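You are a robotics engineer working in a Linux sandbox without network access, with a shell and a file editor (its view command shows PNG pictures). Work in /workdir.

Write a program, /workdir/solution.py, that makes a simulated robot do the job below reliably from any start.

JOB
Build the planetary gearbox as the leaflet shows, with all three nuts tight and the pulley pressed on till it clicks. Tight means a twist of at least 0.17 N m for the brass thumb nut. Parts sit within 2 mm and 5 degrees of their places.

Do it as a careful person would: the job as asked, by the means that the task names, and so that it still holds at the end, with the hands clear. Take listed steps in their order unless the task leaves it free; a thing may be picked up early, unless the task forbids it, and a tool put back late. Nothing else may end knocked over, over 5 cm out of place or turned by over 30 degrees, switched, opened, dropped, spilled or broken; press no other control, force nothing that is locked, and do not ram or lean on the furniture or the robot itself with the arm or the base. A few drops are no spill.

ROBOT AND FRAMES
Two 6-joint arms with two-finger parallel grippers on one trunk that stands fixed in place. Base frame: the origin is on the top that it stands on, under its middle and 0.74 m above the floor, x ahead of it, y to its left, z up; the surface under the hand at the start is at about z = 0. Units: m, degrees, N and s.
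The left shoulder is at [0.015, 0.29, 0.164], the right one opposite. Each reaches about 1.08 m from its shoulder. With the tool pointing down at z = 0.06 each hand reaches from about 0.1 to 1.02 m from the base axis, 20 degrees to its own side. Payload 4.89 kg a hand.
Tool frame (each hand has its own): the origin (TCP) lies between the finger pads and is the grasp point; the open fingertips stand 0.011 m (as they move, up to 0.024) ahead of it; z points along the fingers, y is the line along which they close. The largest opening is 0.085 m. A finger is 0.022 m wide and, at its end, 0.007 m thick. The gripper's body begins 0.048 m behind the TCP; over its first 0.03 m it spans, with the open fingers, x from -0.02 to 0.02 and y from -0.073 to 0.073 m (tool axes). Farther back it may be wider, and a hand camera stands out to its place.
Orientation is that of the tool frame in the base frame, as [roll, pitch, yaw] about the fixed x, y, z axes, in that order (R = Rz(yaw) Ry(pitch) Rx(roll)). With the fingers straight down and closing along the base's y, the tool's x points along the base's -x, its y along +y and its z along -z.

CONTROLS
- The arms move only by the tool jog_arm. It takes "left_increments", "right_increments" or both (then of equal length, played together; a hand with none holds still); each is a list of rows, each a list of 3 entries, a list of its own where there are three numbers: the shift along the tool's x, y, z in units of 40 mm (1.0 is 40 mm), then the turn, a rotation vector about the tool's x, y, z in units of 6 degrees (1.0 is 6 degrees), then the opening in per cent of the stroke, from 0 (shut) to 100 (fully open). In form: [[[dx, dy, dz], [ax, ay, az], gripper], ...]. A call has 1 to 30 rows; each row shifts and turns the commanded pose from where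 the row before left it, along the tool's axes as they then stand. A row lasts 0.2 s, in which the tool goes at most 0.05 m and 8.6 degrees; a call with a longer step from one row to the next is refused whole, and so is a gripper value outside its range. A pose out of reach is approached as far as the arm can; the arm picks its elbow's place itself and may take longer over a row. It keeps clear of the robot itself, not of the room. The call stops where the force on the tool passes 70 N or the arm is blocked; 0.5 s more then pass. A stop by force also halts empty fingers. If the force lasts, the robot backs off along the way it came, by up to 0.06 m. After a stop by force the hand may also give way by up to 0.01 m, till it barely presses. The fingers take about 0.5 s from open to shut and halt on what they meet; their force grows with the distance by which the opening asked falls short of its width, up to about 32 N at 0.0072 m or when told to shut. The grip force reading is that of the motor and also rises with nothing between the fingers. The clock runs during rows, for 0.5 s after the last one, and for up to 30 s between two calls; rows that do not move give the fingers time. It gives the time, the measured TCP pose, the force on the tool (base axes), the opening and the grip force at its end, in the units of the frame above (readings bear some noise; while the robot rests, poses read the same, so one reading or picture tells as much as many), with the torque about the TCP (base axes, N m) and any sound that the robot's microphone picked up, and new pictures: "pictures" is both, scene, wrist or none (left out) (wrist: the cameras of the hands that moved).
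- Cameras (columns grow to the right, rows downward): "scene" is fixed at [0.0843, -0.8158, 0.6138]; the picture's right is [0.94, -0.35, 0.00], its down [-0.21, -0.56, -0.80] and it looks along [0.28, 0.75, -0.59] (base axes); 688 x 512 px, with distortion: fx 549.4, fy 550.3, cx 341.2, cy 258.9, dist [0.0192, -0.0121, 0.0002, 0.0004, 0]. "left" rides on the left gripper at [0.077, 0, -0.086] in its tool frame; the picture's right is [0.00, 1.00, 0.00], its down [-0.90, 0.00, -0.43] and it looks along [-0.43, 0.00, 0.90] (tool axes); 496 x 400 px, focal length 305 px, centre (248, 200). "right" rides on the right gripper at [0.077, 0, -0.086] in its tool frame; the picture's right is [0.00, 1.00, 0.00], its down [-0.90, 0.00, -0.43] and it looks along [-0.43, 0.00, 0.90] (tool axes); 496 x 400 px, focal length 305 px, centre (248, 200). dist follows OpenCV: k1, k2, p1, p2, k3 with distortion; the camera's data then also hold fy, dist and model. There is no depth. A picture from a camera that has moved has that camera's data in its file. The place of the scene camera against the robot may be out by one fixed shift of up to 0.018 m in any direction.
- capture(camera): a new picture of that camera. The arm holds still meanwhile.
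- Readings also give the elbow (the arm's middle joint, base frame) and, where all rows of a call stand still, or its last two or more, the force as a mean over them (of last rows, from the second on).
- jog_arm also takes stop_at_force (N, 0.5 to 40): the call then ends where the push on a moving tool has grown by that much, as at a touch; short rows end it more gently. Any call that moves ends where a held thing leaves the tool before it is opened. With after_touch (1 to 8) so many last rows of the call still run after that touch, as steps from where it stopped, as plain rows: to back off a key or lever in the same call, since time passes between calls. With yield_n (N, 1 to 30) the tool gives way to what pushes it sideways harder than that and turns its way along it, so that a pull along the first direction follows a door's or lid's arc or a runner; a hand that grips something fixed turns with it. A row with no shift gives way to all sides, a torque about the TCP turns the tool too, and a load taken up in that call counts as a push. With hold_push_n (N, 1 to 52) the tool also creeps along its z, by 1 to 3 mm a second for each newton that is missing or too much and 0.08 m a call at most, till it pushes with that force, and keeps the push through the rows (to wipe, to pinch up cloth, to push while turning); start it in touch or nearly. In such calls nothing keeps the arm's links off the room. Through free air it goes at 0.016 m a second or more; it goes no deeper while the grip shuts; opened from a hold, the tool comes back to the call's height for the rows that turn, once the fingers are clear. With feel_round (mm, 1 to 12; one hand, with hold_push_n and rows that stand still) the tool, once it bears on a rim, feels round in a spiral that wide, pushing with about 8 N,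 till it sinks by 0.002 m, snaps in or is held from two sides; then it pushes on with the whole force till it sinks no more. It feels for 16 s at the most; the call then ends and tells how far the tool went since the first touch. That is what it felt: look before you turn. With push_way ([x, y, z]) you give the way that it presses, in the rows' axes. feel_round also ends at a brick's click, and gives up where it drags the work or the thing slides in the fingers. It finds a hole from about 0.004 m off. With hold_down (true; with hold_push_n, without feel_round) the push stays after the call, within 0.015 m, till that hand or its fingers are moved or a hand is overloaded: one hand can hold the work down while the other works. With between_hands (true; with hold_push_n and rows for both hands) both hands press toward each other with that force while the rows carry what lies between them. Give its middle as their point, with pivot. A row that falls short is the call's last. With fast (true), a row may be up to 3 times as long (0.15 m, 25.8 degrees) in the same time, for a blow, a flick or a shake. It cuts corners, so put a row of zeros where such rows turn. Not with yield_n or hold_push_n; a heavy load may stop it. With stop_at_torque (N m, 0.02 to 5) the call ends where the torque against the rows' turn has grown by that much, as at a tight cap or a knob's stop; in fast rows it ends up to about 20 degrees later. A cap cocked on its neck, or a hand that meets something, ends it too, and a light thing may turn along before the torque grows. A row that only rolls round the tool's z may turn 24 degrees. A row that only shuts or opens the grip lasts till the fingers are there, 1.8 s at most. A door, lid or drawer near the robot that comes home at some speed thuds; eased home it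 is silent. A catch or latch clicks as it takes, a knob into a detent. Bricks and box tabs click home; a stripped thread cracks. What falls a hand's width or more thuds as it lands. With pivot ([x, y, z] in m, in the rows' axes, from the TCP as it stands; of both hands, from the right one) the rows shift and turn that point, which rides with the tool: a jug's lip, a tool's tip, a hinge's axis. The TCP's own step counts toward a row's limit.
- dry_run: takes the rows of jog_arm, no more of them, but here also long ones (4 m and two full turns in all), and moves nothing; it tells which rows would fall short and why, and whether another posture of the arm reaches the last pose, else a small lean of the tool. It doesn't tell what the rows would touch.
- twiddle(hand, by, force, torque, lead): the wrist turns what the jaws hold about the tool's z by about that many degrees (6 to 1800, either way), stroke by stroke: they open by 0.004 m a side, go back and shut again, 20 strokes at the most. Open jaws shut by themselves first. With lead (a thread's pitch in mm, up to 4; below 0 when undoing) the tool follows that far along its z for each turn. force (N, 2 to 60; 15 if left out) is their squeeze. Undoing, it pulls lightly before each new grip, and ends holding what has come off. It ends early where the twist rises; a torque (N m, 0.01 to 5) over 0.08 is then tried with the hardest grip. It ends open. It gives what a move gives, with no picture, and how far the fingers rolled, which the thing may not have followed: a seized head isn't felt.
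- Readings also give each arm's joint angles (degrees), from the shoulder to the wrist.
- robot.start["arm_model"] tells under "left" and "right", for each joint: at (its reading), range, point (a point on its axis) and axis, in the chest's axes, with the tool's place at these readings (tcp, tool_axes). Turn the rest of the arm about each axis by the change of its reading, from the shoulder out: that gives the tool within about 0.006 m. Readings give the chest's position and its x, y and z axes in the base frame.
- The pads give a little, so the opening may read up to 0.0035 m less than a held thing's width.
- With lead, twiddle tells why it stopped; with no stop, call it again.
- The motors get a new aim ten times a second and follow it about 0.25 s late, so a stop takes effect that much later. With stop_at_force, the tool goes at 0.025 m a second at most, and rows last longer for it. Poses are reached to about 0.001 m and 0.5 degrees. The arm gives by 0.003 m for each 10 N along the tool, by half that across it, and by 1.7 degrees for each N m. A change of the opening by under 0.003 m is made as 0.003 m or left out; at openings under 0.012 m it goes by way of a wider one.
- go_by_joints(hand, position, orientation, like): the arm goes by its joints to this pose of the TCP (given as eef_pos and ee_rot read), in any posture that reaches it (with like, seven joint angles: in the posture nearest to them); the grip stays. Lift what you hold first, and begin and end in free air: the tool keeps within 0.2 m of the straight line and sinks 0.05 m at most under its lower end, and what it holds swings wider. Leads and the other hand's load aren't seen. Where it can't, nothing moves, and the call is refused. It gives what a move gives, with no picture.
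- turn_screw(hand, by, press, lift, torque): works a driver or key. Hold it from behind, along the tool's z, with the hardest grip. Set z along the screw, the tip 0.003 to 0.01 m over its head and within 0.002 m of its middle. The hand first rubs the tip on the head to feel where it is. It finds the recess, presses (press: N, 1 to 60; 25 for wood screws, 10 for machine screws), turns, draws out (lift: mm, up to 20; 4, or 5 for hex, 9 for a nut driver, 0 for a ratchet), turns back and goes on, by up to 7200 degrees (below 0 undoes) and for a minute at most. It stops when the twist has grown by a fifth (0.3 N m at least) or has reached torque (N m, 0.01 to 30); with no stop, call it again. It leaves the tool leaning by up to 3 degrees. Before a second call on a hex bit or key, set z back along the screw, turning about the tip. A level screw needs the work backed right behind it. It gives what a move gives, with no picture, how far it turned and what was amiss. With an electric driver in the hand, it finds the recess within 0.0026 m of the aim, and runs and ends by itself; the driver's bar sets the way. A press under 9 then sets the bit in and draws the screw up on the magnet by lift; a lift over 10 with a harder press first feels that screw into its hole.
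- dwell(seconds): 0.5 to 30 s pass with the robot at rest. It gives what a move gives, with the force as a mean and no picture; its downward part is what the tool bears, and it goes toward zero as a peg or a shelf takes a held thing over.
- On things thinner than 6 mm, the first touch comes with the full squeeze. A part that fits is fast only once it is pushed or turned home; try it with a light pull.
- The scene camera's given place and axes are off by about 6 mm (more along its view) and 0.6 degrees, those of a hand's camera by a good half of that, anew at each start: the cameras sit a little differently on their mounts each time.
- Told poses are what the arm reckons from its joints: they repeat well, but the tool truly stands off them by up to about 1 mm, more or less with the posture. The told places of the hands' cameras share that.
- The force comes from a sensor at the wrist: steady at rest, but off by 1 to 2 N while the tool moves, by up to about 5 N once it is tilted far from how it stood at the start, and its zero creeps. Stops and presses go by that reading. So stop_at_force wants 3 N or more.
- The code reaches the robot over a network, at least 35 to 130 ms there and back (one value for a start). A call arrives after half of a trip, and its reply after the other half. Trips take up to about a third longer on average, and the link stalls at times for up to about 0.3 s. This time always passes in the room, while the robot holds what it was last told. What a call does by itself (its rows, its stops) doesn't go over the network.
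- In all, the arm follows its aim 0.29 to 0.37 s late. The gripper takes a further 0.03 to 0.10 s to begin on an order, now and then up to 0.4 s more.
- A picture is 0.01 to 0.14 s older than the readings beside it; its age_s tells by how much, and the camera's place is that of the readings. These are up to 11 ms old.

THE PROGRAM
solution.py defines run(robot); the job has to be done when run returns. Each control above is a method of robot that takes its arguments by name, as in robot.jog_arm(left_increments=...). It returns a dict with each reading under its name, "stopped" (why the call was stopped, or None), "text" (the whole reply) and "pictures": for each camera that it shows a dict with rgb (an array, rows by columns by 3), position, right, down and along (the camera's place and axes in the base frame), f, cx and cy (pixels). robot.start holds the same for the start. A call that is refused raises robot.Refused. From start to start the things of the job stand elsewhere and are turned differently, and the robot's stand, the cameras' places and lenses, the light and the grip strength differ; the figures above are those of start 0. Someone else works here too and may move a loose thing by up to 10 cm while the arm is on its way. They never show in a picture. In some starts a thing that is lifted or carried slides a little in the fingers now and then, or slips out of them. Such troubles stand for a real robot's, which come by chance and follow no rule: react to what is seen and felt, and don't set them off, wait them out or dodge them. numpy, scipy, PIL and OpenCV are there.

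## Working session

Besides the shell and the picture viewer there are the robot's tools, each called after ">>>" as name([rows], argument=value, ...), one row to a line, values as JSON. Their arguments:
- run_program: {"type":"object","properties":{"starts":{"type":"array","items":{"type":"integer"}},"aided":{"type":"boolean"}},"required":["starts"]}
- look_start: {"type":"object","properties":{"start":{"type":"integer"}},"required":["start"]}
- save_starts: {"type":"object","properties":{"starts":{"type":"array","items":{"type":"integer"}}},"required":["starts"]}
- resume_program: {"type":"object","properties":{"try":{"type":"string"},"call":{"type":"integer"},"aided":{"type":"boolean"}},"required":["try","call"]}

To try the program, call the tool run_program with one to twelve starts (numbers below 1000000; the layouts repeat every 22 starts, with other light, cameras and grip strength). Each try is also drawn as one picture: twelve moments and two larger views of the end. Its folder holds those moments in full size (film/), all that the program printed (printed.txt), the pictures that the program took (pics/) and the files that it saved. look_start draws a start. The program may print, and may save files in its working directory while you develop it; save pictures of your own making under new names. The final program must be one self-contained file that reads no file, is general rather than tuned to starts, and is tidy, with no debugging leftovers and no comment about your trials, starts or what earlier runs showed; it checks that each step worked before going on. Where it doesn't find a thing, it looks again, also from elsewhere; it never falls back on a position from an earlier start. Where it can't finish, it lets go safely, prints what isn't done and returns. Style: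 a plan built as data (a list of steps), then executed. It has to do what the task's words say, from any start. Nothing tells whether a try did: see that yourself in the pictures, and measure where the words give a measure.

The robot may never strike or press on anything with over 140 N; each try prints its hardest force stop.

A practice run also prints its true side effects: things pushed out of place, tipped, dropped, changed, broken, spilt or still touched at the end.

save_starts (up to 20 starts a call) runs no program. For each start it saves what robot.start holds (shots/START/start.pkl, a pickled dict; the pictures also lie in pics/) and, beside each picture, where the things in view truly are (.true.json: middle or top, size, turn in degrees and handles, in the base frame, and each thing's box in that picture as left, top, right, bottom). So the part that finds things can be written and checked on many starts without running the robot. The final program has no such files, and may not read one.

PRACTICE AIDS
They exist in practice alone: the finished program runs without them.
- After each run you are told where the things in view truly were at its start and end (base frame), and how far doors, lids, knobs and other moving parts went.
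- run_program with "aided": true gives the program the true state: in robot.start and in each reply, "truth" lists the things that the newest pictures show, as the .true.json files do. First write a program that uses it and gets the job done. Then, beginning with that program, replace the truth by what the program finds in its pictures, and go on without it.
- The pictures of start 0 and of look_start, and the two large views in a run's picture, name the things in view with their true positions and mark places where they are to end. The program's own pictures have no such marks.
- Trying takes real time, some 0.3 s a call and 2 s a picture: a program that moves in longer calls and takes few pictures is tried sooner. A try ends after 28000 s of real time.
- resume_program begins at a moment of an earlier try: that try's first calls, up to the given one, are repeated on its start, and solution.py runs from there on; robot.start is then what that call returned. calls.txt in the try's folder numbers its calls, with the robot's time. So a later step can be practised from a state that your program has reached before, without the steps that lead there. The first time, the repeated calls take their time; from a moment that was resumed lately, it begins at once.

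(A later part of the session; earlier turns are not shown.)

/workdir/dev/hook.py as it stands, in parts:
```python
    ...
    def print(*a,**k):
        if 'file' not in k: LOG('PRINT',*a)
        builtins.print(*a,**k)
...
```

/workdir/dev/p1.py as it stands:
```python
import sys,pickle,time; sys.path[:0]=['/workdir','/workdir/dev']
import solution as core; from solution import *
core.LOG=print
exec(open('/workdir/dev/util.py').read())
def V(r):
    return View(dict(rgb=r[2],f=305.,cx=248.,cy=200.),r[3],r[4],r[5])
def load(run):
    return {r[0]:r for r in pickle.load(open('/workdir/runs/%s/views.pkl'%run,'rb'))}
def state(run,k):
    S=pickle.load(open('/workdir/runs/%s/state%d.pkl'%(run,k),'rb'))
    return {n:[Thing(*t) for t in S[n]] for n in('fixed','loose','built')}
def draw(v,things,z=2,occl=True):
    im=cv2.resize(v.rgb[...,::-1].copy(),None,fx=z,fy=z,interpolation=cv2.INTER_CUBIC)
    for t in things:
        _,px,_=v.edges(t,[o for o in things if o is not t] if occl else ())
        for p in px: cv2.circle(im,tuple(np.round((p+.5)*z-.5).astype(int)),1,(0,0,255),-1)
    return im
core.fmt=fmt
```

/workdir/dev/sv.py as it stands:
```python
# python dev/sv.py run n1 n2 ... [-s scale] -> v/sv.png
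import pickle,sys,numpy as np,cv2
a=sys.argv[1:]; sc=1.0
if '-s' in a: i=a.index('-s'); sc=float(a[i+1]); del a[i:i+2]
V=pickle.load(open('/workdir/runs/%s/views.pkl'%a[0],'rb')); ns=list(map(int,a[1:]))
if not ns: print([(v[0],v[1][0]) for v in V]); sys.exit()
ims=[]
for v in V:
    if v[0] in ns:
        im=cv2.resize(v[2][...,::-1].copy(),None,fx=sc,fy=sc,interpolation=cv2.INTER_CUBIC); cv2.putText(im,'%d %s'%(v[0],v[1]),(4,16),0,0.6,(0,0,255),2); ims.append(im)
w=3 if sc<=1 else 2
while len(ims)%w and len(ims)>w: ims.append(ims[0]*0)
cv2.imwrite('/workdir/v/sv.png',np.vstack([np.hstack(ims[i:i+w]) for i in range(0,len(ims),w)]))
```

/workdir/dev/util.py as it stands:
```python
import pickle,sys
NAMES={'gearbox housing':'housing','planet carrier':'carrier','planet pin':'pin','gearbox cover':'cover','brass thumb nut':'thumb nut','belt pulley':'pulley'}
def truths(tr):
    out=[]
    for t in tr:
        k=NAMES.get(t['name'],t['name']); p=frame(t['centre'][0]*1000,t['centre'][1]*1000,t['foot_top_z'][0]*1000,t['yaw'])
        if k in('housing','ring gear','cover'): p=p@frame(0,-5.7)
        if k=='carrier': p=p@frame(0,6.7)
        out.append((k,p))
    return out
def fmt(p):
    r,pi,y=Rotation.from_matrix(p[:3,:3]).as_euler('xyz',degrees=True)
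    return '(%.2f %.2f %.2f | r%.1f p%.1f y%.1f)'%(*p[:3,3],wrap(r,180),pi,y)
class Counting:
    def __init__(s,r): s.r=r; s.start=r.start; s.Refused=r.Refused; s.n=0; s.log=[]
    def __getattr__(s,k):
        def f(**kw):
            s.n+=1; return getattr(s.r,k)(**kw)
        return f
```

View /workdir/v/a.png

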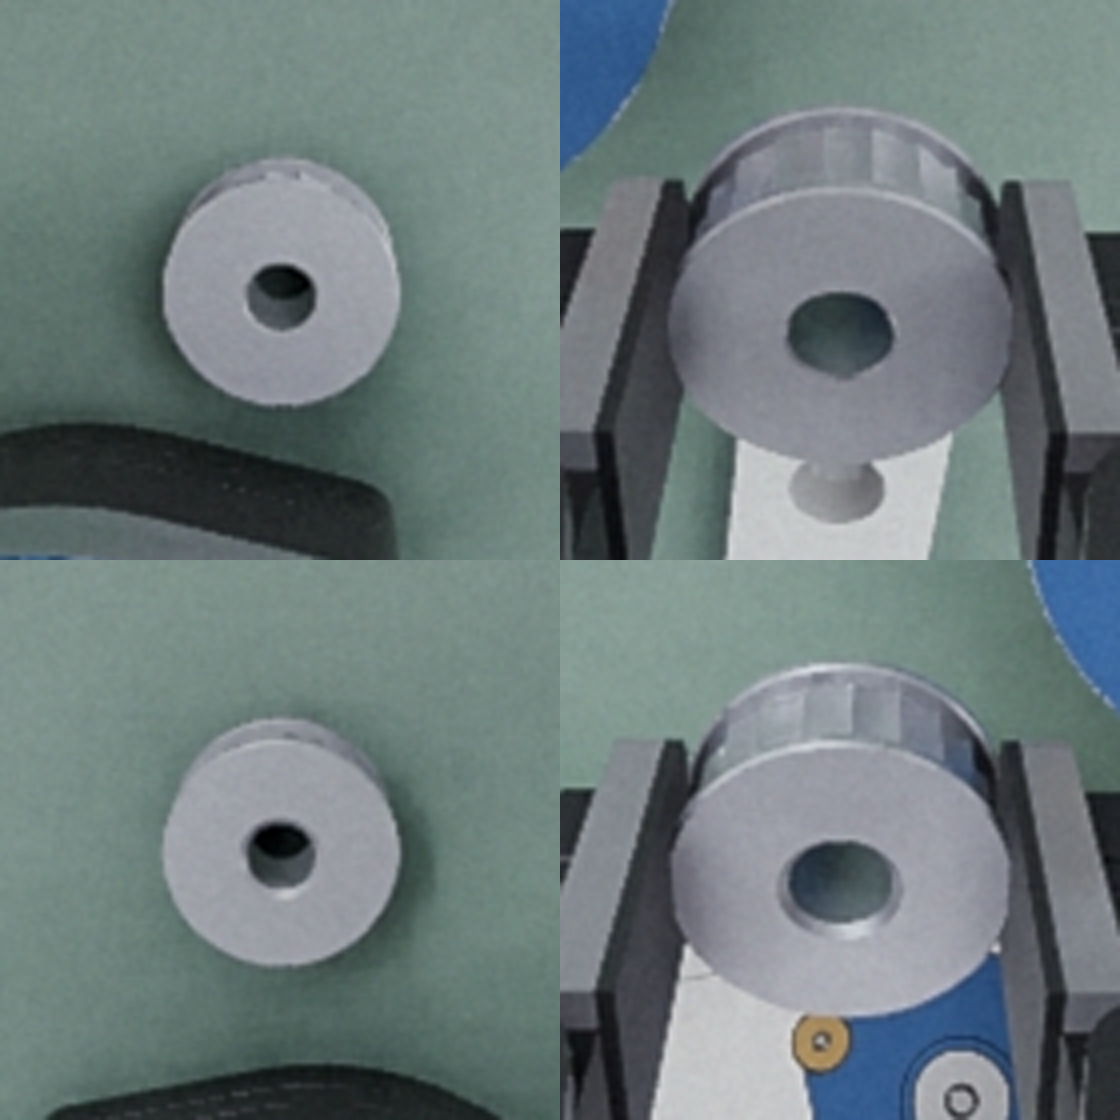

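```bash
cd /workdir; python3 dev/sv.py 030_start699 67 74 80 81; awk '/===== 4/,0' runs/030_start699/log.txt | tail -8 | cut -c1-300; cat > /tmp/a.py <<'E'
import sys; sys.path.insert(0,'dev')
from p1 import *
D=load('030_start699')
for n in (67,74,80,81,87,88):
    r=D[n]; print(n,fmt(r[3]),[(q['centre'],q['tilt'],q['yaw']) for q in r[6] or [] if 'carrier' in q['name']])
E
python3 /tmp/a.py
```

```text
[141 645s 198r] gearbox by housing (-0.27 -0.03 0.00 | r0.0 p0.0 y-0.2) 0.68
[141 645s 198r] stray votes 0.0 [235.  99.   9.]
[141 645s 198r]   truly None
[146 661s 201r] found [('ring gear', '(384.69 -123.66 0.00 | r0.0 p0.0 y68.4)', np.float64(0.7)), ('carrier', '(285.29 -159.71 36.70 | r37.0 p-1.8 y76.9)', np.float64(0.57)), ('small bearing', '(177.40 -238.60 0.00 | r0.0 p0.0 y-0.5)', np.float64(0.76))]
[147 661s 201r] hold right (267.02 -154.66 47.25 | r0.0 p40.0 y164.5) 20 14 relay part (285.29 -159.71 36.70 | r37.0 p-1.8 y76.9)
[151 676s 201r] grip 20.0 28.0 err (-0.26 0.46 -0.38 | r-0.1 p-0.3 y0.0) None
[156 687s 203r] set down carrier (274.42 -217.05 8.41 | r-57.0 p-2.5 y12.9)
[156 687s 203r] PRINT Stopped: no attempt to seat the carrier worked. Not done: seat the carrier, seat the pin, seat the pin, seat the pin, seat the ring gear, seat the planet gear, seat the planet gear, seat the planet gear, seat the sun gear, seat the cover, screw the thumb nut, screw the thumb nu
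67 (307.80 -77.50 125.00 | r0.2 p0.1 y135.1) [([0.294, -0.066, 0.021], 0, 30.0)]
74 (290.40 -59.60 250.10 | r0.1 p0.1 y129.2) [([0.269, -0.155, 0.023], 145, 79.0)]
80 (236.10 -145.80 237.90 | r-0.4 p34.8 y164.4) [([0.269, -0.155, 0.023], 145, 79.0)]
81 (275.20 -155.50 250.30 | r0.1 p0.3 y122.4) [([0.269, -0.155, 0.023], 145, 79.0)]
87 (236.90 -144.90 239.00 | r-0.1 p34.9 y164.7) [([0.269, -0.155, 0.023], 145, 79.0)]
88 (274.20 -155.40 249.70 | r0.2 p0.0 y122.1) [([0.269, -0.155, 0.023], 145, 79.0)]
```

View /workdir/v/sv.png

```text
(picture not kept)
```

```bash
cd /workdir; cat src/p2_vision.py
```

```text
# ---------------------------------------------------------------- measuring in pictures

RAY = np.r_[0.7, 1.1, 1.6, np.arange(2.2, 30, 1.0), np.arange(30, 110, 2.0)]
ON_TABLE = (8, 8, 0, 0, 0, 8)

# How much a pixel speaks for a surface if it looks like: mat, light, dark, brass, blue, red.
SURFACES = {"open": (0, 0, 0, 0, 0, 0),
            "steel": (-1, 1, 0.1, -1, -1, -0.3),
            "mirror": (-0.05, 0.45, 0.5, -0.2, -0.2, -0.2),
            "dark": (-0.7, 0.25, 1, -1, -1, -1),
            "brass": (-1, 0, 0.3, 1, -1, 0),
            "blue": (-1, -0.7, 0.3, -1, 1, -1),
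            "red": (-1, -0.2, -0.3, -0.3, -1, 1.5)}
LABELS = {name: k + 1 for k, name in enumerate(SURFACES)}


def ramp(values, low, high):
    return np.clip((values - low) / (high - low), 0, 1)


def grown(mask, pixels):
    return cv2.distanceTransform((mask == 0).astype(np.uint8), cv2.DIST_L2, 5) <= pixels + 0.5


class View:
    """A hand camera's picture, with the pose of the tool and the camera's mount on it."""

    def __init__(self, picture, tool, mount, gap):
        self.picture, self.rgb, self.tool, self.mount, self.gap = picture, picture["rgb"], tool, mount, gap
        self.focal, self.centre = picture["f"], np.array([picture["cx"], picture["cy"]]) - 0.5
        self.tones = cv2.GaussianBlur(np.sqrt(self.rgb.astype(np.float32) * 255), (0, 0), 0.6)
        dx, dy = (cv2.Sobel(self.tones, -1, *d) / 8 for d in ((1, 0), (0, 1)))
        self.tensor = np.dstack([(dx * dx).sum(2), (dx * dy).sum(2), (dy * dy).sum(2)])
        self.grain = np.sqrt(np.median(self.tensor[..., 0] + self.tensor[..., 2]))
        fingers = np.zeros(self.rgb.shape[:2], np.uint8)
        for x0, x1, y0, y1, z0, z1 in finger_blocks(gap):
            corners = list(itertools.product((x0, x1), (y0, y1), (max(z0, -70), z1)))
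            cv2.fillConvexPoly(fingers, hull(self.project(corners, inv(mount))).astype(np.int32), 1)
        self.clear = np.pad(~grown(fingers, 3)[4:-4, 4:-4], 4)

    @property
    def camera(self):
        return self.tool @ self.mount

    def project(self, points, seen=None):
        """Pixels of points; seen takes them to the camera's frame (from the base frame if left out)."""
        local = apply(inv(self.camera) if seen is None else seen, points)
        return self.centre + self.focal * local[..., :2] / np.maximum(local[..., 2:], 1.0)

    def ground(self, pixels, z=0.0):
        """Where the rays through pixels meet the level z."""
        camera = self.camera
        rays = lifted((np.atleast_2d(pixels) - self.centre) / self.focal, 1) @ camera[:3, :3].T
        return camera[:3, 3] + rays * (z - camera[2, 3]) / np.minimum(rays[:, 2:], -0.02)

    def detail(self, point):
        """Pixels to the millimetre at that point."""
        return self.focal / max(apply(inv(self.camera), point)[2], 100.0)

    def sample(self, image, pixels):
        cells = np.clip(np.round(pixels).astype(int), 0, np.array(self.clear.shape[::-1]) - 1)
        return image[cells[..., 1], cells[..., 0]]

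    def share_shown(self, thing):
        return self.sample(self.clear, self.project(thing.skin)).mean()

    @cached_property
    def looks(self):
        """For each pixel, how far it looks like mat, light, dark, brass, blue and red."""
        logs = np.log(cv2.GaussianBlur(self.rgb.astype(np.float32), (0, 0), 0.7) + 8)
        colour = np.dstack([logs[..., 0] - logs[..., 1], logs[..., 2] - logs[..., 1], logs.mean(2)])
        greenness = -(colour[..., 0] + colour[..., 1]) - abs(colour[..., 0] - colour[..., 1]) / 2
        mat = (self.clear & (greenness > np.percentile(greenness[self.clear], 85) - 0.1)).astype(np.float32)
        for width in (15, 6):
            small = cv2.resize(np.dstack([colour * mat[..., None], mat]), None, fx=0.25, fy=0.25,
                               interpolation=cv2.INTER_AREA)
            around = cv2.GaussianBlur(small, (0, 0), width) + 0.02 * small.mean((0, 1))
            mat_colour = cv2.resize(around[..., :3] / around[..., 3:], mat.shape[::-1])
            red, blue, light = np.moveaxis(colour - mat_colour, 2, 0)
            grey, warm = 4.3 * red + 3.2 * blue, 0.6 * red - 0.8 * blue
            brass = ramp(np.minimum(warm - 0.08, -0.03 - blue), 0, 0.12)
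            shares = [brass, ramp(-warm, 0.12, 0.25), ramp(red, 0.28, 0.42) * (1 - brass)]
            plain = np.clip(1 - sum(shares), 0, 1)
            other = plain * np.maximum(ramp(grey, 0.2, 0.6), ramp(-light, 0.8, 1.2))
            dark = ramp(-light, 0.15, 0.55)
            mat = ((plain - other > 0.9) & self.clear).astype(np.float32)
        return np.dstack([plain - other, other * (1 - dark), other * dark, *shares]).astype(np.float32)

    @property
    def gains(self):
        """For each kind of surface, how much each pixel speaks for it."""
        return np.moveaxis(self.looks @ np.float32(list(SURFACES.values())).T, 2, 0) * self.clear

    def paint(self, thing, corner=(0, 0), size=None, scale=1.0):
        """The thing's surfaces as labels, in a window of the picture."""
        canvas = np.zeros(self.clear.shape if size is None else size[::-1], np.uint8)
        seen = inv(self.camera) @ thing.pose
        from_above = inv(seen)[2, 3] > thing.shape.height / 2
        prisms = thing.shape.prisms
        if not from_above:
            bodies = [p for p in prisms if p.role == "body"]
            prisms = bodies[::-1] + [p for p in prisms if p.role != "body" and p.low == 0]
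        for p in prisms:
            far, near = (((self.project(lifted(p.outline, z), seen) - corner + 0.5) * scale - 0.5) * 16
                         for z in ((p.low, p.high) if from_above else (p.high, p.low)))
            if p.role == "body":
                cv2.fillConvexPoly(canvas, hull(far, near).astype(np.int32), LABELS[p.side or p.face], shift=4)
            if p.high > 0 or not from_above:
                cv2.fillPoly(canvas, [near.astype(np.int32)], LABELS[p.face], shift=4)
            if p.face == "open":
                through = cv2.fillPoly(np.zeros_like(canvas), [far.astype(np.int32)], 1, shift=4)
                canvas[(canvas == LABELS["open"]) & (through == 0)] = LABELS["mirror"]
        return canvas

    def edges(self, thing, others=()):
        """The thing's edge points that are in sight, with their pixels and the normals there."""
        seen = inv(self.camera) @ thing.pose
        eye = inv(seen)[:3, 3]
        rows = thing.shape.edges(eye)
        rows = rows[self.sample(self.clear, self.project(rows[:, 6:], seen))]
        for solid in [thing, *others]:
            toward = eye - rows[:, :3]
            rays = rows[:, None, :3] + RAY[:, None] * (toward / norm(toward, axis=1)[:, None])[:, None]
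            rows = rows[~solid.shape.holds(apply(inv(solid.pose) @ thing.pose, rays)).any(1)]
        pixels = self.project(rows[:, 6:], seen)
        run = self.project(rows[:, 6:] + 0.1 * rows[:, 3:6], seen) - pixels
        normals = run[:, ::-1] * [1, -1] / np.maximum(norm(run, axis=1), 1e-9)[:, None]
        return apply(thing.pose, rows[:, 6:]), pixels, normals

    def support(self, pixels, normals):
        """How well each pixel lies on an edge with that normal, from 0 to 1."""
        grid = pixels.reshape(-1, len(normals), 2).astype(np.float32)
        xx, xy, yy = np.moveaxis(cv2.remap(self.tensor, grid, None, cv2.INTER_LINEAR), 2, 0)
        nx, ny = normals.T
        across = np.maximum(xx * nx * nx + 2 * xy * nx * ny + yy * ny * ny, 0)
        strength = np.maximum(np.sqrt(across) - np.sqrt(np.maximum(xx + yy - across, 0)), 0)
        return strength / (strength + 3 + 2 * self.grain)

    def nearest_edges(self, pixels, normals, reach):
        """The edge found along each normal within reach pixels, with a weight."""
        steps = np.arange(-reach - 1, reach + 1.01, 0.25)
        lines = pixels[:, None] + steps[:, None] * normals[:, None]
        tangents = normals[:, None, ::-1] * [1, -1]
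        profile = sum(cv2.remap(self.tones, (lines + k * tangents).astype(np.float32), None, cv2.INTER_CUBIC)
                      for k in (-1, 0, 1)) / 3
        slope, steps = norm(profile[:, 6:] - profile[:, :-6], axis=2) / 1.5, steps[4:-4]
        left, mid, right = slope[:, :-2], slope[:, 1:-1], slope[:, 2:]
        peaks = mid * ((mid >= left) & (mid > right))
        best = np.arange(len(pixels)), (np.sqrt(peaks) * np.exp(-(steps / reach) ** 2)).argmax(1)
        bend = np.minimum(left[best] - 2 * mid[best] + right[best], -1e-6)
        offset = steps[best[1]] + np.clip(0.125 * (left[best] - right[best]) / bend, -0.25, 0.25)
        return pixels + offset[:, None] * normals, peaks[best] ** 2 / (peaks[best] ** 2 + (4 + 3 * self.grain) ** 2)


def edge_score(thing, view, others=()):
    _, pixels, normals = view.edges(thing, others)
    return view.support(pixels, normals).mean() if len(pixels) >= 12 else 0.0


def likeness(thing, view, others=()):
    """The edge score, less what so few edge points as are in sight may have by chance."""
    _, pixels, normals = view.edges(thing, others)
    return view.support(pixels, normals).mean() - len(pixels) ** -0.5 if len(pixels) >= 12 else 0.0


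def spread(reaches, axes=(X, Y), step=0.5):
    """A grid of shifts along the axes."""
    marks = [np.arange(-reach, reach + step / 2, step) for reach in reaches]
    return np.array(list(itertools.product(*marks))) @ np.array(axes)


def search(thing, view, shifts, turns=(0,), others=()):
    """The thing at the best of the poses that these shifts and turns about its own axis give."""
    best = 0.0, thing
    for turn in turns:
        turned = thing.at(thing.pose @ frame(yaw=turn))
        points, _, normals = view.edges(turned, others)
        if len(points) >= 12:
            scores = view.support(view.project(points + shifts[:, None]), normals).mean(1)
            if scores.max() > best[0]:
                best = scores.max(), thing.at(nudged(turned.pose, shifts[scores.argmax()]))
    return best[1]


def fit(group, views, freedom=ON_TABLE, others=(), reaches=(3, 2, 1.5, 1.5), mount_freedom=(0,) * 6):
    """Lays the edges of a rigid group of things on those in the views, and gives the group so moved. Freedom is
    the expected error, as three shifts and three turns. With mount_freedom the views' mount is corrected as well."""
    sigma = np.array([*freedom, *mount_freedom], float)
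    free = np.flatnonzero(sigma)
    mount, pivot, change = views[0].mount, frame(*group[0].middle), np.zeros(12)

    def motion(x):
        return nudged(pivot, x[:3], x[3:6]) @ inv(pivot)

    def misfit(x, matches):
        seen_from, moved = mount @ nudged(np.eye(4), x[6:9], x[9:]), motion(x) @ inv(motion(change))
        return np.concatenate([((view.project(points, inv(view.tool @ seen_from) @ moved) - found) * normals).sum(1)
                               for view, points, normals, found, _ in matches])

    for reach in reaches:
        placed, matches = [thing.at(motion(change) @ thing.pose) for thing in group], []
        for view, thing in itertools.product(views, placed):
            points, pixels, normals = view.edges(thing, [*others, *(t for t in placed if t is not thing)])
            if len(points) >= 12:
                matches.append((view, points, normals, *view.nearest_edges(pixels, normals, reach)))
        if not matches:
            break
        trust = np.concatenate([m[-1] for m in matches])
        base = misfit(change, matches)
        slopes = np.array([(misfit(change + 0.01 * np.eye(12)[k], matches) - base) / 0.01 for k in free]).T
        step = np.zeros(len(free))
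        for _ in range(5):
            weighted = slopes.T * trust / (1 + ((base + slopes @ step) / (0.3 * reach)) ** 2)
            step = -np.linalg.solve(weighted @ slopes + np.diag(sigma[free] ** -2.0),
                                    weighted @ base + change[free] / sigma[free] ** 2)
        change[free] += step
        if any(mount_freedom):
            for view in views:
                view.mount = mount @ nudged(np.eye(4), change[6:9], change[9:])
    return [thing.at(motion(change) @ thing.pose) for thing in group]


# ---------------------------------------------------------------- finding things in pictures

WORK_AREA = np.array([(-60, -560), (650, 560)])


@cache
def attitudes(kind):
    """The poses, by roll, in which a thing of this kind may lie."""
    shape = SHAPES[kind]
    upright = np.arange(0, shape.period, 8) if shape.period > 100 else [0]
    return {roll: [shape.resting(roll, yaw) for yaw in (np.arange(0, 360, 15) if roll % 180 else upright)]
            for roll in (0, *shape.falls)}


def best_match(view, gains, centre, extent, kind, poses):
    """Slides the kind's picture in these poses over the pixels within extent of centre; gives the best gain and
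    the thing that has it."""
    shape, centre = SHAPES[kind], np.round(centre).astype(int)
    radius = 1.3 * shape.size * view.detail(view.ground(centre, shape.height / 2)[0])
    shrink = max(1, int(radius / 18))
    half = int(radius / shrink) + 2
    slack = (extent // shrink + half // 2 + 1).astype(int)
    corner = centre - (half + slack) * shrink
    window = np.float32([[1, 0, -corner[0]], [0, 1, -corner[1]]]), tuple((2 * (half + slack) * shrink).tolist())
    maps, best = {}, (-np.inf, None)
    for pose in poses:
        level = apply(pose, [0, 0, shape.height / 2])[2]
        anchor = view.ground(centre, level)[0] * [1, 1, 0]
        labels = view.paint(Thing(kind, nudged(pose, anchor)), centre - half * shrink, (2 * half, 2 * half), 1 / shrink)
        total = np.zeros(2 * slack[::-1] + 1, np.float32)
        for label in np.unique(labels[labels > 0]):
            if label not in maps:
                maps[label] = cv2.resize(cv2.warpAffine(gains[label - 1], *window), None, fx=1 / shrink, fy=1 / shrink,
                                         interpolation=cv2.INTER_AREA)
            total += cv2.matchTemplate(maps[label], (labels == label).astype(np.float32), cv2.TM_CCORR)
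        _, gain, _, peak = cv2.minMaxLoc(total)
        if gain * shrink ** 2 > best[0]:
            place = view.ground(centre + (peak - slack) * shrink, level)[0] * [1, 1, 0]
            best = gain * shrink ** 2, Thing(kind, nudged(pose, place), detail=view.detail(place))
    return best


def refined(thing, view, others=()):
    """The thing with its edges laid on the picture's, and with the score of that."""
    period = thing.shape.period
    turns = np.arange(-15, 15, 1.5 if period > 100 else 3) if period else (0,)
    thing = search(thing, view, spread((3, 3), step=0.75 if period > 100 else 0.5), turns, others)
    thing, = fit([thing], [view], others=others, reaches=(5, 3, 2, 1.5, 1.5) if period > 100 else (2, 1.5, 1.5))
    return replace(thing, score=edge_score(thing, view, others))


def relocate(thing, view, reach, others=()):
    """An upright flanged part, found again within about that reach of where it was thought to be."""
    poses = [frame(z=thing.pose[2, 3], yaw=yaw_of(thing.pose) + turn) for turn in range(-56, 60, 8)]
    for distance in (reach, 0):
        extent = np.full(2, distance * view.detail(thing.middle))
        thing = best_match(view, view.gains, view.project(thing.middle), extent, thing.kind, poses)[1]
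    return refined(thing, view, others)


def identify(view, gains, blob, kinds):
    """The thing that explains a blob best, or None."""
    pixels = np.argwhere(blob)[:, ::-1]
    centre, extent = (pixels.min(0) + pixels.max(0)) / 2, np.ptp(pixels, axis=0) / 2
    square = view.detail(view.ground(centre)[0]) ** 2
    evidence = dict(zip(SURFACES, np.maximum(gains[:, blob], 0).sum(1) / square))
    matches = []
    for kind in kinds:
        shape = SHAPES[kind]
        if 0.15 < max(evidence[p.face] for p in shape.prisms if p.role == "body") / shape.radius ** 2 \
                and blob.sum() / square < 12 * shape.radius * max(shape.radius, shape.height):
            matches += [best_match(view, gains, centre, extent, kind, poses) for poses in attitudes(kind).values()]
    top = max([gain for gain, _ in matches], default=0)
    rated = []
    for gain, thing in sorted(matches, key=lambda m: -m[0])[:5]:
        if gain > max(0.7 * top, 3):
            thing = refined(thing, view)
            labels = view.paint(thing)
            gain = sum(gains[k - 1][labels == k].sum() for k in LABELS.values())
            rated.append((gain / top + thing.score + 0.08 * (lean_of(thing.pose) < 5), thing))
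    return max(rated, key=lambda r: r[0])[1] if rated else None


def detect(view, kinds, known=()):
    """The things of these kinds that stand wholly in view, apart from the known ones."""
    free = view.clear.copy()
    for thing in known:
        free &= ~grown(view.paint(thing) > 0, 3 + 4 * view.detail(thing.pose[:3, 3]))
    ground = view.ground(np.indices(free.shape)[::-1].reshape(2, -1).T)[:, :2]
    in_area = ((WORK_AREA[0] < ground) & (ground < WORK_AREA[1])).all(1).reshape(free.shape)
    gains = view.gains * free
    left = free & in_area & (view.looks[..., 0] < 0.6)
    found = []
    for _ in range(40):
        count, blobs, stats, _ = cv2.connectedComponentsWithStats(left.astype(np.uint8))
        if count < 2 or stats[1:, 4].max() < 8:
            break
        blob = blobs == 1 + stats[1:, 4].argmax()
        thing = identify(view, gains, blob, kinds)
        covered = grown(view.paint(thing) > LABELS["open"], 2 + 3 * thing.detail) if thing else blob
        if thing is None or thing.score < 0.3 or view.share_shown(thing) < 0.9 or not (covered & blob).any():
            covered |= blob
        else:
            found.append(thing)
        left &= ~covered
        gains *= ~covered
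    return found


def is_gone(thing, view):
    """Whether the view shows bare mat where the thing should be."""
    solid = view.paint(thing) > 0
    near = grown(solid, 6 * view.detail(thing.middle))
    if not solid.any() or view.share_shown(thing) < 0.95:
        return False
    return (near & (view.looks[..., 0] < 0.7)).sum() < 0.1 * solid.sum()


def in_fingers(expected, view):
    """The part that the fingers hold, and whether it is still as they took it or has slid or swung."""
    tool, wide, spin = view.tool, float(expected.shape.radius > 30), 3 * bool(expected.shape.period)
    pads = tool @ frame(z=finger_reach(view.gap) - 4)
    aside = apply(inv(tool), expected.middle)[1]

    def slid(swing, sag, play, depth):
        swung = expected.at(pads @ frame(pitch=swing, roll=sag * np.sign(aside)) @ inv(pads) @ expected.pose)
        return search(swung, view, spread((play, depth), (tool[:3, 0], swung.pose[:3, 2])) - depth * swung.pose[:3, 2])

    rating = partial(likeness, view=view)
    kept, = fit([slid(0, 0, 1.5, 0)], [view], (1, 1, wide, wide, wide, spin))
    guesses = [slid(0, 0, 1, 10)]
    if edge_score(kept, view) < 0.5:
        turns = itertools.product(range(-45, 46, 3), range(0, 19, 2) if abs(aside) > 20 else [0])
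        guesses += sorted((slid(swing, sag, 2, 10) for swing, sag in turns), key=rating)[-4:]
    moved = max((fit([guess], [view], (1, 1, 1, 2, 2, spin))[0] for guess in guesses), key=rating)
    LOG("held", fmt(inv(tool) @ expected.pose), "best", fmt(inv(tool) @ kept.pose), "other", fmt(inv(tool) @ moved.pose), np.round([edge_score(kept, view), edge_score(moved, view)], 2), round(rating(moved) - rating(kept), 2))  #D
    if rating(moved) > rating(kept) + 0.1 and norm(moved.skin - expected.skin, axis=1).max() > 3:
        return moved, False
    return kept if edge_score(kept, view) > 0.42 else expected, True


def changes(kind, view, before, motion):
    """For each pixel, how far it speaks for a part of this kind that an earlier view from the same place did not
    show; motion leads back to then."""
    corners = np.float32(box(100, 400, 50, 250))
    warp = cv2.getPerspectiveTransform(np.float32(before.project(apply(motion, view.ground(corners, 40)))), corners)
    old, was_mat = (cv2.warpPerspective(image, warp, view.clear.shape[::-1])
                    for image in (before.tones, before.looks[..., 0]))
    old *= np.median(view.tones[view.clear] / (old[view.clear] + 1e-3), axis=0)
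    near = np.ones((3, 3))
    beyond = np.maximum(view.tones - cv2.dilate(old, near), cv2.erode(old, near) - view.tones).max(2)
    alike = view.gains[[LABELS[face] - 1 for p in SHAPES[kind].prisms for face in (p.face, p.side) if face]].max(0)
    new = ramp(beyond - 3 * view.grain, 2, 12) * ramp(alike, 0.2, 0.45)
    return (new * (1 + 2 * was_mat) - 0.4 - 2 * view.looks[..., 0]) * view.clear


def any_attitude(kind):
    """Poses, with its middle at the origin, that cover all the ways in which a part may have come to rest."""
    shape = SHAPES[kind]
    step, steepest = (8, 72) if shape.radius > 50 else (15, 90 if kind in SAME_BOTH_ENDS else 180)
    spins = np.arange(0, shape.period or 1, 10)
    for tilt in range(0, steepest + 1, step):
        for bearing in np.linspace(0, 360, int(360 / step * unit(tilt)[1]) + 1, endpoint=False):
            yield from (frame(yaw=bearing, roll=tilt) @ frame(z=-shape.height / 2, yaw=spin) for spin in spins)


def overlap(thing, view, change, shifts):
    """For each shift of the thing, how many changed pixels of the view it covers."""
    scale = min(1.0, 24 / thing.shape.size / view.detail(thing.middle))
    outline = view.paint(thing, view.project(thing.middle) + 0.5 - 32.5 / scale, (65, 65), scale) > LABELS["open"]
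    gains = cv2.resize(change, None, fx=scale, fy=scale, interpolation=cv2.INTER_AREA)
    totals = cv2.filter2D(gains, -1, np.float32(outline), borderType=cv2.BORDER_CONSTANT)
    pixels = np.float32((view.project(thing.middle + shifts) + 0.5) * scale - 0.5)[None]
    return cv2.remap(totals, pixels, None, cv2.INTER_LINEAR)[0] / scale ** 2


def find_stray(kind, views, changed, built):
    """The part that has fallen on or against the gearbox, or None; changed is what the first views show anew."""
    shape, gearbox = SHAPES[kind], cKDTree(np.vstack([solid.skin for solid in built]))
    centre, cube = built[0].middle, spread((1, 1, 1), (X, Y, Z), 1 / 6)
    places = spread((90, 90, 51), (X, Y, Z), 3) + [*centre[:2], 54]
    votes = np.min([view.sample(cv2.GaussianBlur(ramp(change, 0, 0.6), (0, 0), 0.6 * shape.size * view.detail(centre)),
                                view.project(places)) for view, change in zip(views, changed)], axis=0)
    LOG("stray votes", votes.max().round(2), places[votes.argmax()].round())  #D
    if votes.max() < 0.04:
        return None

    def placed(pose):
        for reach in (shape.size + 8, shape.size / 4 + 2):
            thing = Thing(kind, nudged(pose, -min(apply(pose, shape.skin)[:, 2].min(), 0) * Z))
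            shifts = reach * cube[reach * cube[:, 2] > -2 - thing.skin[:, 2].min()]
            gains = sum(overlap(thing, view, change, shifts) for view, change in zip(views, changed))
            pose = nudged(thing.pose, shifts[gains.argmax()])
        return Thing(kind, pose, gains.max())

    def settled(thing):
        for reaches in ((6, 4, 3, 2), (3, 2, 1.5)):
            thing, = fit([thing], views, (4, 4, 4, 10, 10, 10), built, reaches)
            thing = search(thing, views[0], np.zeros((1, 3)), np.arange(-15, 15, 1.5) if shape.period else (0,), built)
        possible = thing.skin[:, 2].min() > -3 and not any(map(thing.sinks_into, built))
        return replace(thing, score=possible * rating(thing))

    def rating(thing):
        return np.mean([likeness(thing, view, built) for view in views])

    guesses = sorted((placed(nudged(pose, places[votes.argmax()])) for pose in any_attitude(kind)), key=score_of)
    guesses = sorted(guesses[-150:], key=lambda guess: guess.score / max(guesses[-1].score, 1) + rating(guess))
    best = max(map(settled, guesses[-25:]), key=score_of)
    for turn in (6, 3):
        tilted = (best.at(nudged(best.pose, turn=turn * axis)) for axis in (X, Y, Z, -X, -Y, -Z))
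        best = max(best, *map(settled, tilted), key=score_of)
    LOG("stray", fmt(best.pose), best.middle.round(1), round(lean_of(best.pose)), round(best.score, 2))  #D
    return best if best.score > 0.33 and gearbox.query(best.skin)[0].min() < 7 else None


def find_leaflet(views):
    """The leaflet and its foot, by the lower edge and the sides with which it stands out from the mat."""
    def rim(inset):
        return [(inset, y, 0) for y in np.linspace(-200, 200, 15)] + \
               [(x, side * (210 - inset), 0) for x in (15, 30, 50, 70, 90) for side in (-1, 1)]

    sheet = frame(470, pitch=-LEAFLET_SLOPE)
    for reaches, step, turns in (((160, 320), 8, range(-20, 21, 2)), ((12, 12), 2, np.arange(-3, 3.1, 0.5))):
        points, shifts = np.array(rim(step) + rim(40) + rim(-step)), spread(reaches, step=step)
        wanted, rated = np.repeat([-1, -1, 1], len(points) // 3), []
        for turn in turns:
            pose = nudged(sheet, turn=turn * Z)
            places = apply(pose, points) + shifts[:, None]
            votes = np.hstack([v.sample((v.looks[..., 0] - 0.5) * v.clear, v.project(places)) * wanted for v in views])
            scores = np.minimum(votes, 4 * votes).sum(1)
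            rated.append((scores.max(), nudged(pose, shifts[scores.argmax()])))
        sheet = max(rated, key=lambda r: r[0])[1]
    return Thing("leaflet", sheet), Thing("leaflet foot", sheet @ frame(pitch=LEAFLET_SLOPE))


def find_mount(part, views):
    """The camera's place on the hand, from views of a large part from all sides; None if they do not agree."""
    sightings = [relocate(part, view, 20) for view in views]
    x, y, *slip = np.linalg.lstsq(np.vstack([np.c_[np.eye(2), -view.tool[:2, :2]] for view in views]),
                                  np.concatenate([thing.middle[:2] for thing in sightings]), rcond=None)[0]
    for view in views:
        view.mount = nudged(view.mount, [*slip, 0])
    part = part.at(frame(x, y, 0, yaw_of(max(sightings, key=score_of).pose)))
    for reaches in ((8, 6, 4, 3, 2), (3, 2, 1.5, 1.5)):
        part = max((part.at(part.pose @ frame(yaw=turn)) for turn in np.arange(-9, 10, 1.5)),
                   key=lambda thing: sum(edge_score(thing, view) for view in views))
        part, = fit([part], views, reaches=reaches, mount_freedom=(5, 5, 5, 1, 1, 1))
    LOG("calibration", part.kind, fmt(part.pose), fmt(views[0].mount), np.round([edge_score(part, v) for v in views], 2))  #D
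    return views[0].mount if min(edge_score(part, view) for view in views) > 0.45 else None
```

```bash
cd /workdir; awk '/===== 11/,0' runs/030_start685/log.txt | grep -v "gearbox by" | cut -c1-260 | head -24; echo; awk '/===== 13/,0' runs/030_start689/log.txt | grep -v "gearbox by" | cut -c1-260 | head -22;  echo; awk '/===== 16/,0' runs/030_start692/log.txt | grep -v "gearbox by" | grep -E "hold|set down|PRINT|SLIP|grip|lies" | cut -c1-200 | head -60
```

```text
[246 784s 183r] ===== 11 planet gear
[248 789s 183r] found [('planet gear', '(189.44 160.55 0.00 | r0.0 p0.0 y1.8)', np.float64(0.6))]
[249 789s 183r] hold left (189.47 160.55 39.09 | r0.0 p0.0 y148.7) 18 14 direct part (189.47 160.55 0.00 | r0.0 p0.0 y-46.3)
[252 795s 183r] grip 17.3 25.6 err (0.26 -0.10 0.19 | r0.0 p0.0 y0.2) None
[253 800s 184r] held (-0.26 0.00 38.90 | r0.0 p0.0 y-165.2) best (0.03 0.27 38.90 | r-0.0 p-0.0 y-166.6) other (-1.24 0.38 40.27 | r0.8 p0.8 y-165.8) [0.57 0.61] 0.03
[253 800s 185r] carrier (-0.12 0.11 1.00 | r0.0 p0.0 y122.8)
[254 803s 185r] DROPPED 0.27
[258 808s 185r] SLIP planet gear (315.03 -8.04 58.60 | r-0.4 p0.0 y-55.7) gearbox [-3. 27. 35.] []
[261 814s 187r] found [('pulley', '(179.33 -35.38 0.00 | r0.0 p0.0 y-0.1)', np.float64(0.77)), ('planet gear', '(395.20 31.88 16.22 | r-90.0 p-12.0 y-105.1)', np.float64(0.33)), ('small bearing', '(112.42 -123.31 0.00 | r0.0 p0.0 y-1.1)', np.float64(0.83)), ('
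[261 814s 187r]   lies ([0.343, -0.046, 0.041], [0.03, 0.052], 66.0, 0)
[261 814s 187r] PRINT While trying to seat the planet gear: the planet gear slipped out of the fingers.
[263 825s 188r] carrier (-0.15 -0.00 1.00 | r0.0 p0.0 y122.9)
[264 830s 189r] carrier (-0.18 0.04 1.00 | r0.0 p0.0 y122.9)
[265 836s 190r] carrier (-0.10 -0.01 1.00 | r0.0 p0.0 y122.9)
[265 836s 191r] stray votes 0.17 [375.  22.  60.]
[265 836s 238r] stray (382.65 23.66 41.69 | r-61.2 p-18.2 y-116.9) [373.3  26.6  36.7] 117 0.18
[265 836s 238r]   truly None
[267 873s 240r] found [('thumb nut', '(435.38 -124.32 0.00 | r0.0 p0.0 y0.9)', np.float64(0.73))]
[268 877s 242r] found [('planet gear', '(389.19 35.26 0.00 | r0.0 p0.0 y-15.3)', np.float64(0.3)), ('thumb nut', '(381.30 187.08 0.00 | r0.0 p0.0 y0.3)', np.float64(0.76)), ('sun gear', '(377.86 61.18 0.00 | r0.0 p0.0 y12.4)', np.float64(0.68)), ('thumb nut', 
[268 877s 242r] PRINT While trying to seat the planet gear: the planet gear is not where it was.
[270 888s 243r] carrier (-0.14 0.04 1.00 | r0.0 p0.0 y122.9)
[271 893s 244r] carrier (-0.12 0.05 1.00 | r0.0 p0.0 y122.9)
[272 900s 246r] carrier (-0.13 -0.02 1.00 | r0.0 p0.0 y123.0)
[272 900s 246r] stray votes 0.2 [375.  22.  60.]

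[316 1062s 408r] ===== 13 cover
[319 1072s 408r] found [('cover', '(324.70 -333.55 0.00 | r0.0 p0.0 y31.2)', np.float64(0.76)), ('thumb nut', '(430.38 -397.50 0.00 | r0.0 p0.0 y0.2)', np.float64(0.81))]
[320 1072s 408r] hold right (324.70 -333.55 42.01 | r0.0 p0.0 y166.2) 42 14 direct part (324.70 -333.55 0.00 | r0.0 p0.0 y31.2)
[323 1079s 408r] grip 41.9 40.1 err (-0.78 -0.27 0.31 | r-0.3 p-0.2 y-0.0) None
[325 1087s 409r] held (0.93 0.00 41.70 | r-0.1 p-0.4 y135.0) best (0.79 -0.51 41.80 | r-0.1 p-0.4 y135.1) other (0.78 -0.51 41.79 | r-0.1 p-0.4 y135.1) [0.72 0.72] -0.0
[325 1087s 410r] carrier (0.78 -0.40 1.00 | r0.0 p0.0 y117.0)
[326 1090s 410r] DROPPED 0.5
[330 1095s 410r] SLIP cover (328.83 -8.07 94.50 | r0.1 p-0.0 y118.8) gearbox [ 0. -0. 74.] []
[333 1101s 410r] found [('cover', '(423.16 70.15 0.00 | r0.0 p0.0 y42.5)', np.float64(0.43)), ('thumb nut', '(464.04 -175.84 0.00 | r0.0 p0.0 y0.1)', np.float64(0.78))]
[333 1101s 410r]   lies ([0.416, 0.072, 0.014], [0.0, 0.028], -138.0, 180)
[333 1101s 410r] PRINT While trying to seat the cover: the cover slipped out of the fingers.
[336 1118s 411r] carrier (0.69 -0.32 1.00 | r0.0 p0.0 y116.2)
[337 1122s 412r] carrier (0.32 0.21 1.00 | r0.0 p0.0 y115.7)
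[338 1129s 413r] carrier (0.52 0.22 1.00 | r0.0 p0.0 y115.3)
[338 1129s 414r] stray votes 0.44 [403.  58.  42.]
[338 1129s 464r] stray (410.56 57.48 39.34 | r44.7 p-12.6 y32.0) [413.9  48.   49.1] 46 0.19
[338 1129s 464r]   truly None
[340 1165s 465r] found [('cover', '(419.11 68.93 0.00 | r0.0 p0.0 y41.4)', np.float64(0.34))]
[341 1165s 465r] hold left (419.11 68.93 42.01 | r0.0 p0.0 y146.4) 42 14 direct part (419.11 68.93 0.00 | r0.0 p0.0 y41.4)
[344 1171s 465r] grip 0.0 32.2 err (-0.09 -0.34 0.21 | r-0.1 p-0.2 y-0.0) None
[347 1177s 465r] found [('cover', '(419.48 68.46 0.00 | r0.0 p0.0 y40.8)', np.float64(0.37))]
[347 1177s 465r] PRINT While trying to seat the cover: the fingers did not get hold of the cover.

[429 1645s 377r] hold right (395.69 10.42 29.92 | r0.0 p0.0 y150.5) 22 14 direct part (395.69 10.42 0.00 | r0.0 p0.0 y0.5)
[432 1651s 377r] grip 21.5 35.8 err (0.73 -0.32 -0.28 | r0.0 p0.3 y-0.0) None
[438 1664s 379r] set down thumb nut (410.00 -20.00 0.00 | r0.0 p0.0 y0.0)
[445 1707s 399r] hold right (406.54 -18.75 29.92 | r0.0 p0.0 y165.1) 22 14 direct part (406.54 -18.75 -0.00 | r0.0 p0.0 y0.1)
[448 1713s 399r] grip 22.1 35.7 err (-0.38 -0.05 0.22 | r-0.4 p-0.2 y-0.3) None
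[454 1726s 400r] set down thumb nut (430.00 -20.00 0.00 | r0.0 p0.0 y0.0)
[461 1751s 402r] hold right (428.78 -19.61 29.92 | r0.0 p0.0 y-164.8) 22 14 direct part (428.78 -19.61 0.00 | r0.0 p0.0 y0.2)
[464 1757s 402r] grip 22.1 35.5 err (0.20 -0.04 -0.08 | r-0.3 p0.2 y0.3) None
[470 1770s 404r] set down thumb nut (450.00 20.00 0.00 | r0.0 p0.0 y0.0)
[477 1814s 424r] hold right (447.80 19.19 29.92 | r0.0 p0.0 y-148.9) 22 14 direct part (447.80 19.19 0.00 | r0.0 p0.0 y1.1)
[480 1819s 424r] grip 21.5 35.9 err (0.29 -0.28 -0.28 | r0.1 p-0.4 y-0.2) None
[486 1832s 426r] set down thumb nut (450.00 60.00 0.00 | r0.0 p0.0 y0.0)
[493 1876s 446r] hold right (447.39 57.89 29.92 | r0.0 p0.0 y-135.2) 22 14 direct part (447.39 57.89 -0.00 | r0.0 p0.0 y-0.2)
[496 1882s 446r] grip 22.1 35.7 err (-0.16 -0.14 -0.18 | r-0.2 p-0.1 y0.4) None
[502 1895s 449r] set down thumb nut (450.00 80.00 0.00 | r0.0 p0.0 y0.0)
[509 1938s 468r] hold right (448.97 77.77 29.92 | r0.0 p0.0 y-135.2) 22 14 direct part (448.97 77.77 0.00 | r0.0 p0.0 y-0.2)
[512 1943s 468r] grip 22.1 36.2 err (-0.33 0.14 0.22 | r0.0 p0.0 y-0.1) None
[518 1957s 470r] set down thumb nut (450.00 100.00 0.00 | r0.0 p0.0 y0.0)
[525 1998s 489r] hold right (448.12 99.58 29.92 | r0.0 p0.0 y-134.8) 22 14 direct part (448.12 99.58 0.00 | r0.0 p0.0 y0.2)
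[528 2004s 489r] grip 22.1 36.1 err (-0.07 -0.33 0.52 | r0.3 p-0.1 y-0.1) None
[534 2017s 491r] set down thumb nut (450.00 100.00 0.00 | r0.0 p0.0 y0.0)
[541 2059s 509r] hold right (448.91 99.40 29.92 | r0.0 p0.0 y-133.8) 22 14 direct part (448.91 99.40 0.00 | r0.0 p0.0 y1.2)
[544 2064s 509r] grip 22.1 35.3 err (-0.13 0.00 0.42 | r-0.4 p0.2 y0.2) None
[550 2078s 512r] set down thumb nut (450.00 100.00 0.00 | r0.0 p0.0 y0.0)
[557 2119s 530r] hold right (449.67 98.85 29.92 | r0.0 p0.0 y-134.9) 22 14 direct part (449.67 98.85 0.00 | r0.0 p0.0 y0.1)
[560 2125s 530r] grip 11.9 36.0 err (-0.34 0.30 -3.48 | r0.0 p-0.2 y-0.0) None
[563 2131s 530r] PRINT While trying to screw the thumb nut: the fingers did not get hold of the thumb nut.
[570 2175s 550r] hold right (448.99 98.45 29.92 | r0.0 p0.0 y-134.8) 22 14 direct part (448.99 98.45 0.00 | r0.0 p0.0 y0.2)
[573 2180s 550r] grip 22.1 35.3 err (0.10 0.18 0.12 | r0.4 p0.1 y0.2) None
[579 2194s 553r] set down thumb nut (450.00 100.00 0.00 | r0.0 p0.0 y0.0)
[586 2240s 575r] hold right (449.35 99.87 29.92 | r0.0 p0.0 y-134.4) 22 14 direct part (449.35 99.87 0.00 | r0.0 p0.0 y0.6)
[589 2245s 575r] grip 21.5 35.4 err (-0.33 -0.30 -0.68 | r0.0 p0.0 y0.4) None
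[590 2248s 576r] SLIP thumb nut (399.54 67.54 104.30 | r-0.1 p0.2 y-1.3) gearbox [67. 22. 77.] ['stopped in row 10 (right hand): the held thing left the tool; the commanded pose is now the measured on
[593 2253s 576r]   lies ([0.391, 0.093, 0.007], [0.0, 0.014], -54.0, 180)
[593 2253s 576r] PRINT While trying to screw the thumb nut: the thumb nut slipped out of the fingers.
[598 2272s 595r] hold right (395.71 98.24 27.60 | r0.8 p-34.9 y-131.2) 22 14 relay part (391.66 94.02 12.73 | r-3.4 p-1.5 y6.3)
[601 2300s 596r] grip 21.1 35.7 err (-0.43 -0.22 -0.54 | r0.1 p-0.1 y-0.1) None
[606 2312s 600r] set down thumb nut (409.49 140.04 14.76 | r-0.8 p-4.2 y6.4)
[606 2312s 600r] PRINT Stopped: no attempt to screw the thumb nut worked. Not done: screw the thumb nut, seat the small bearing, seat the pulley, press the pulley.
```

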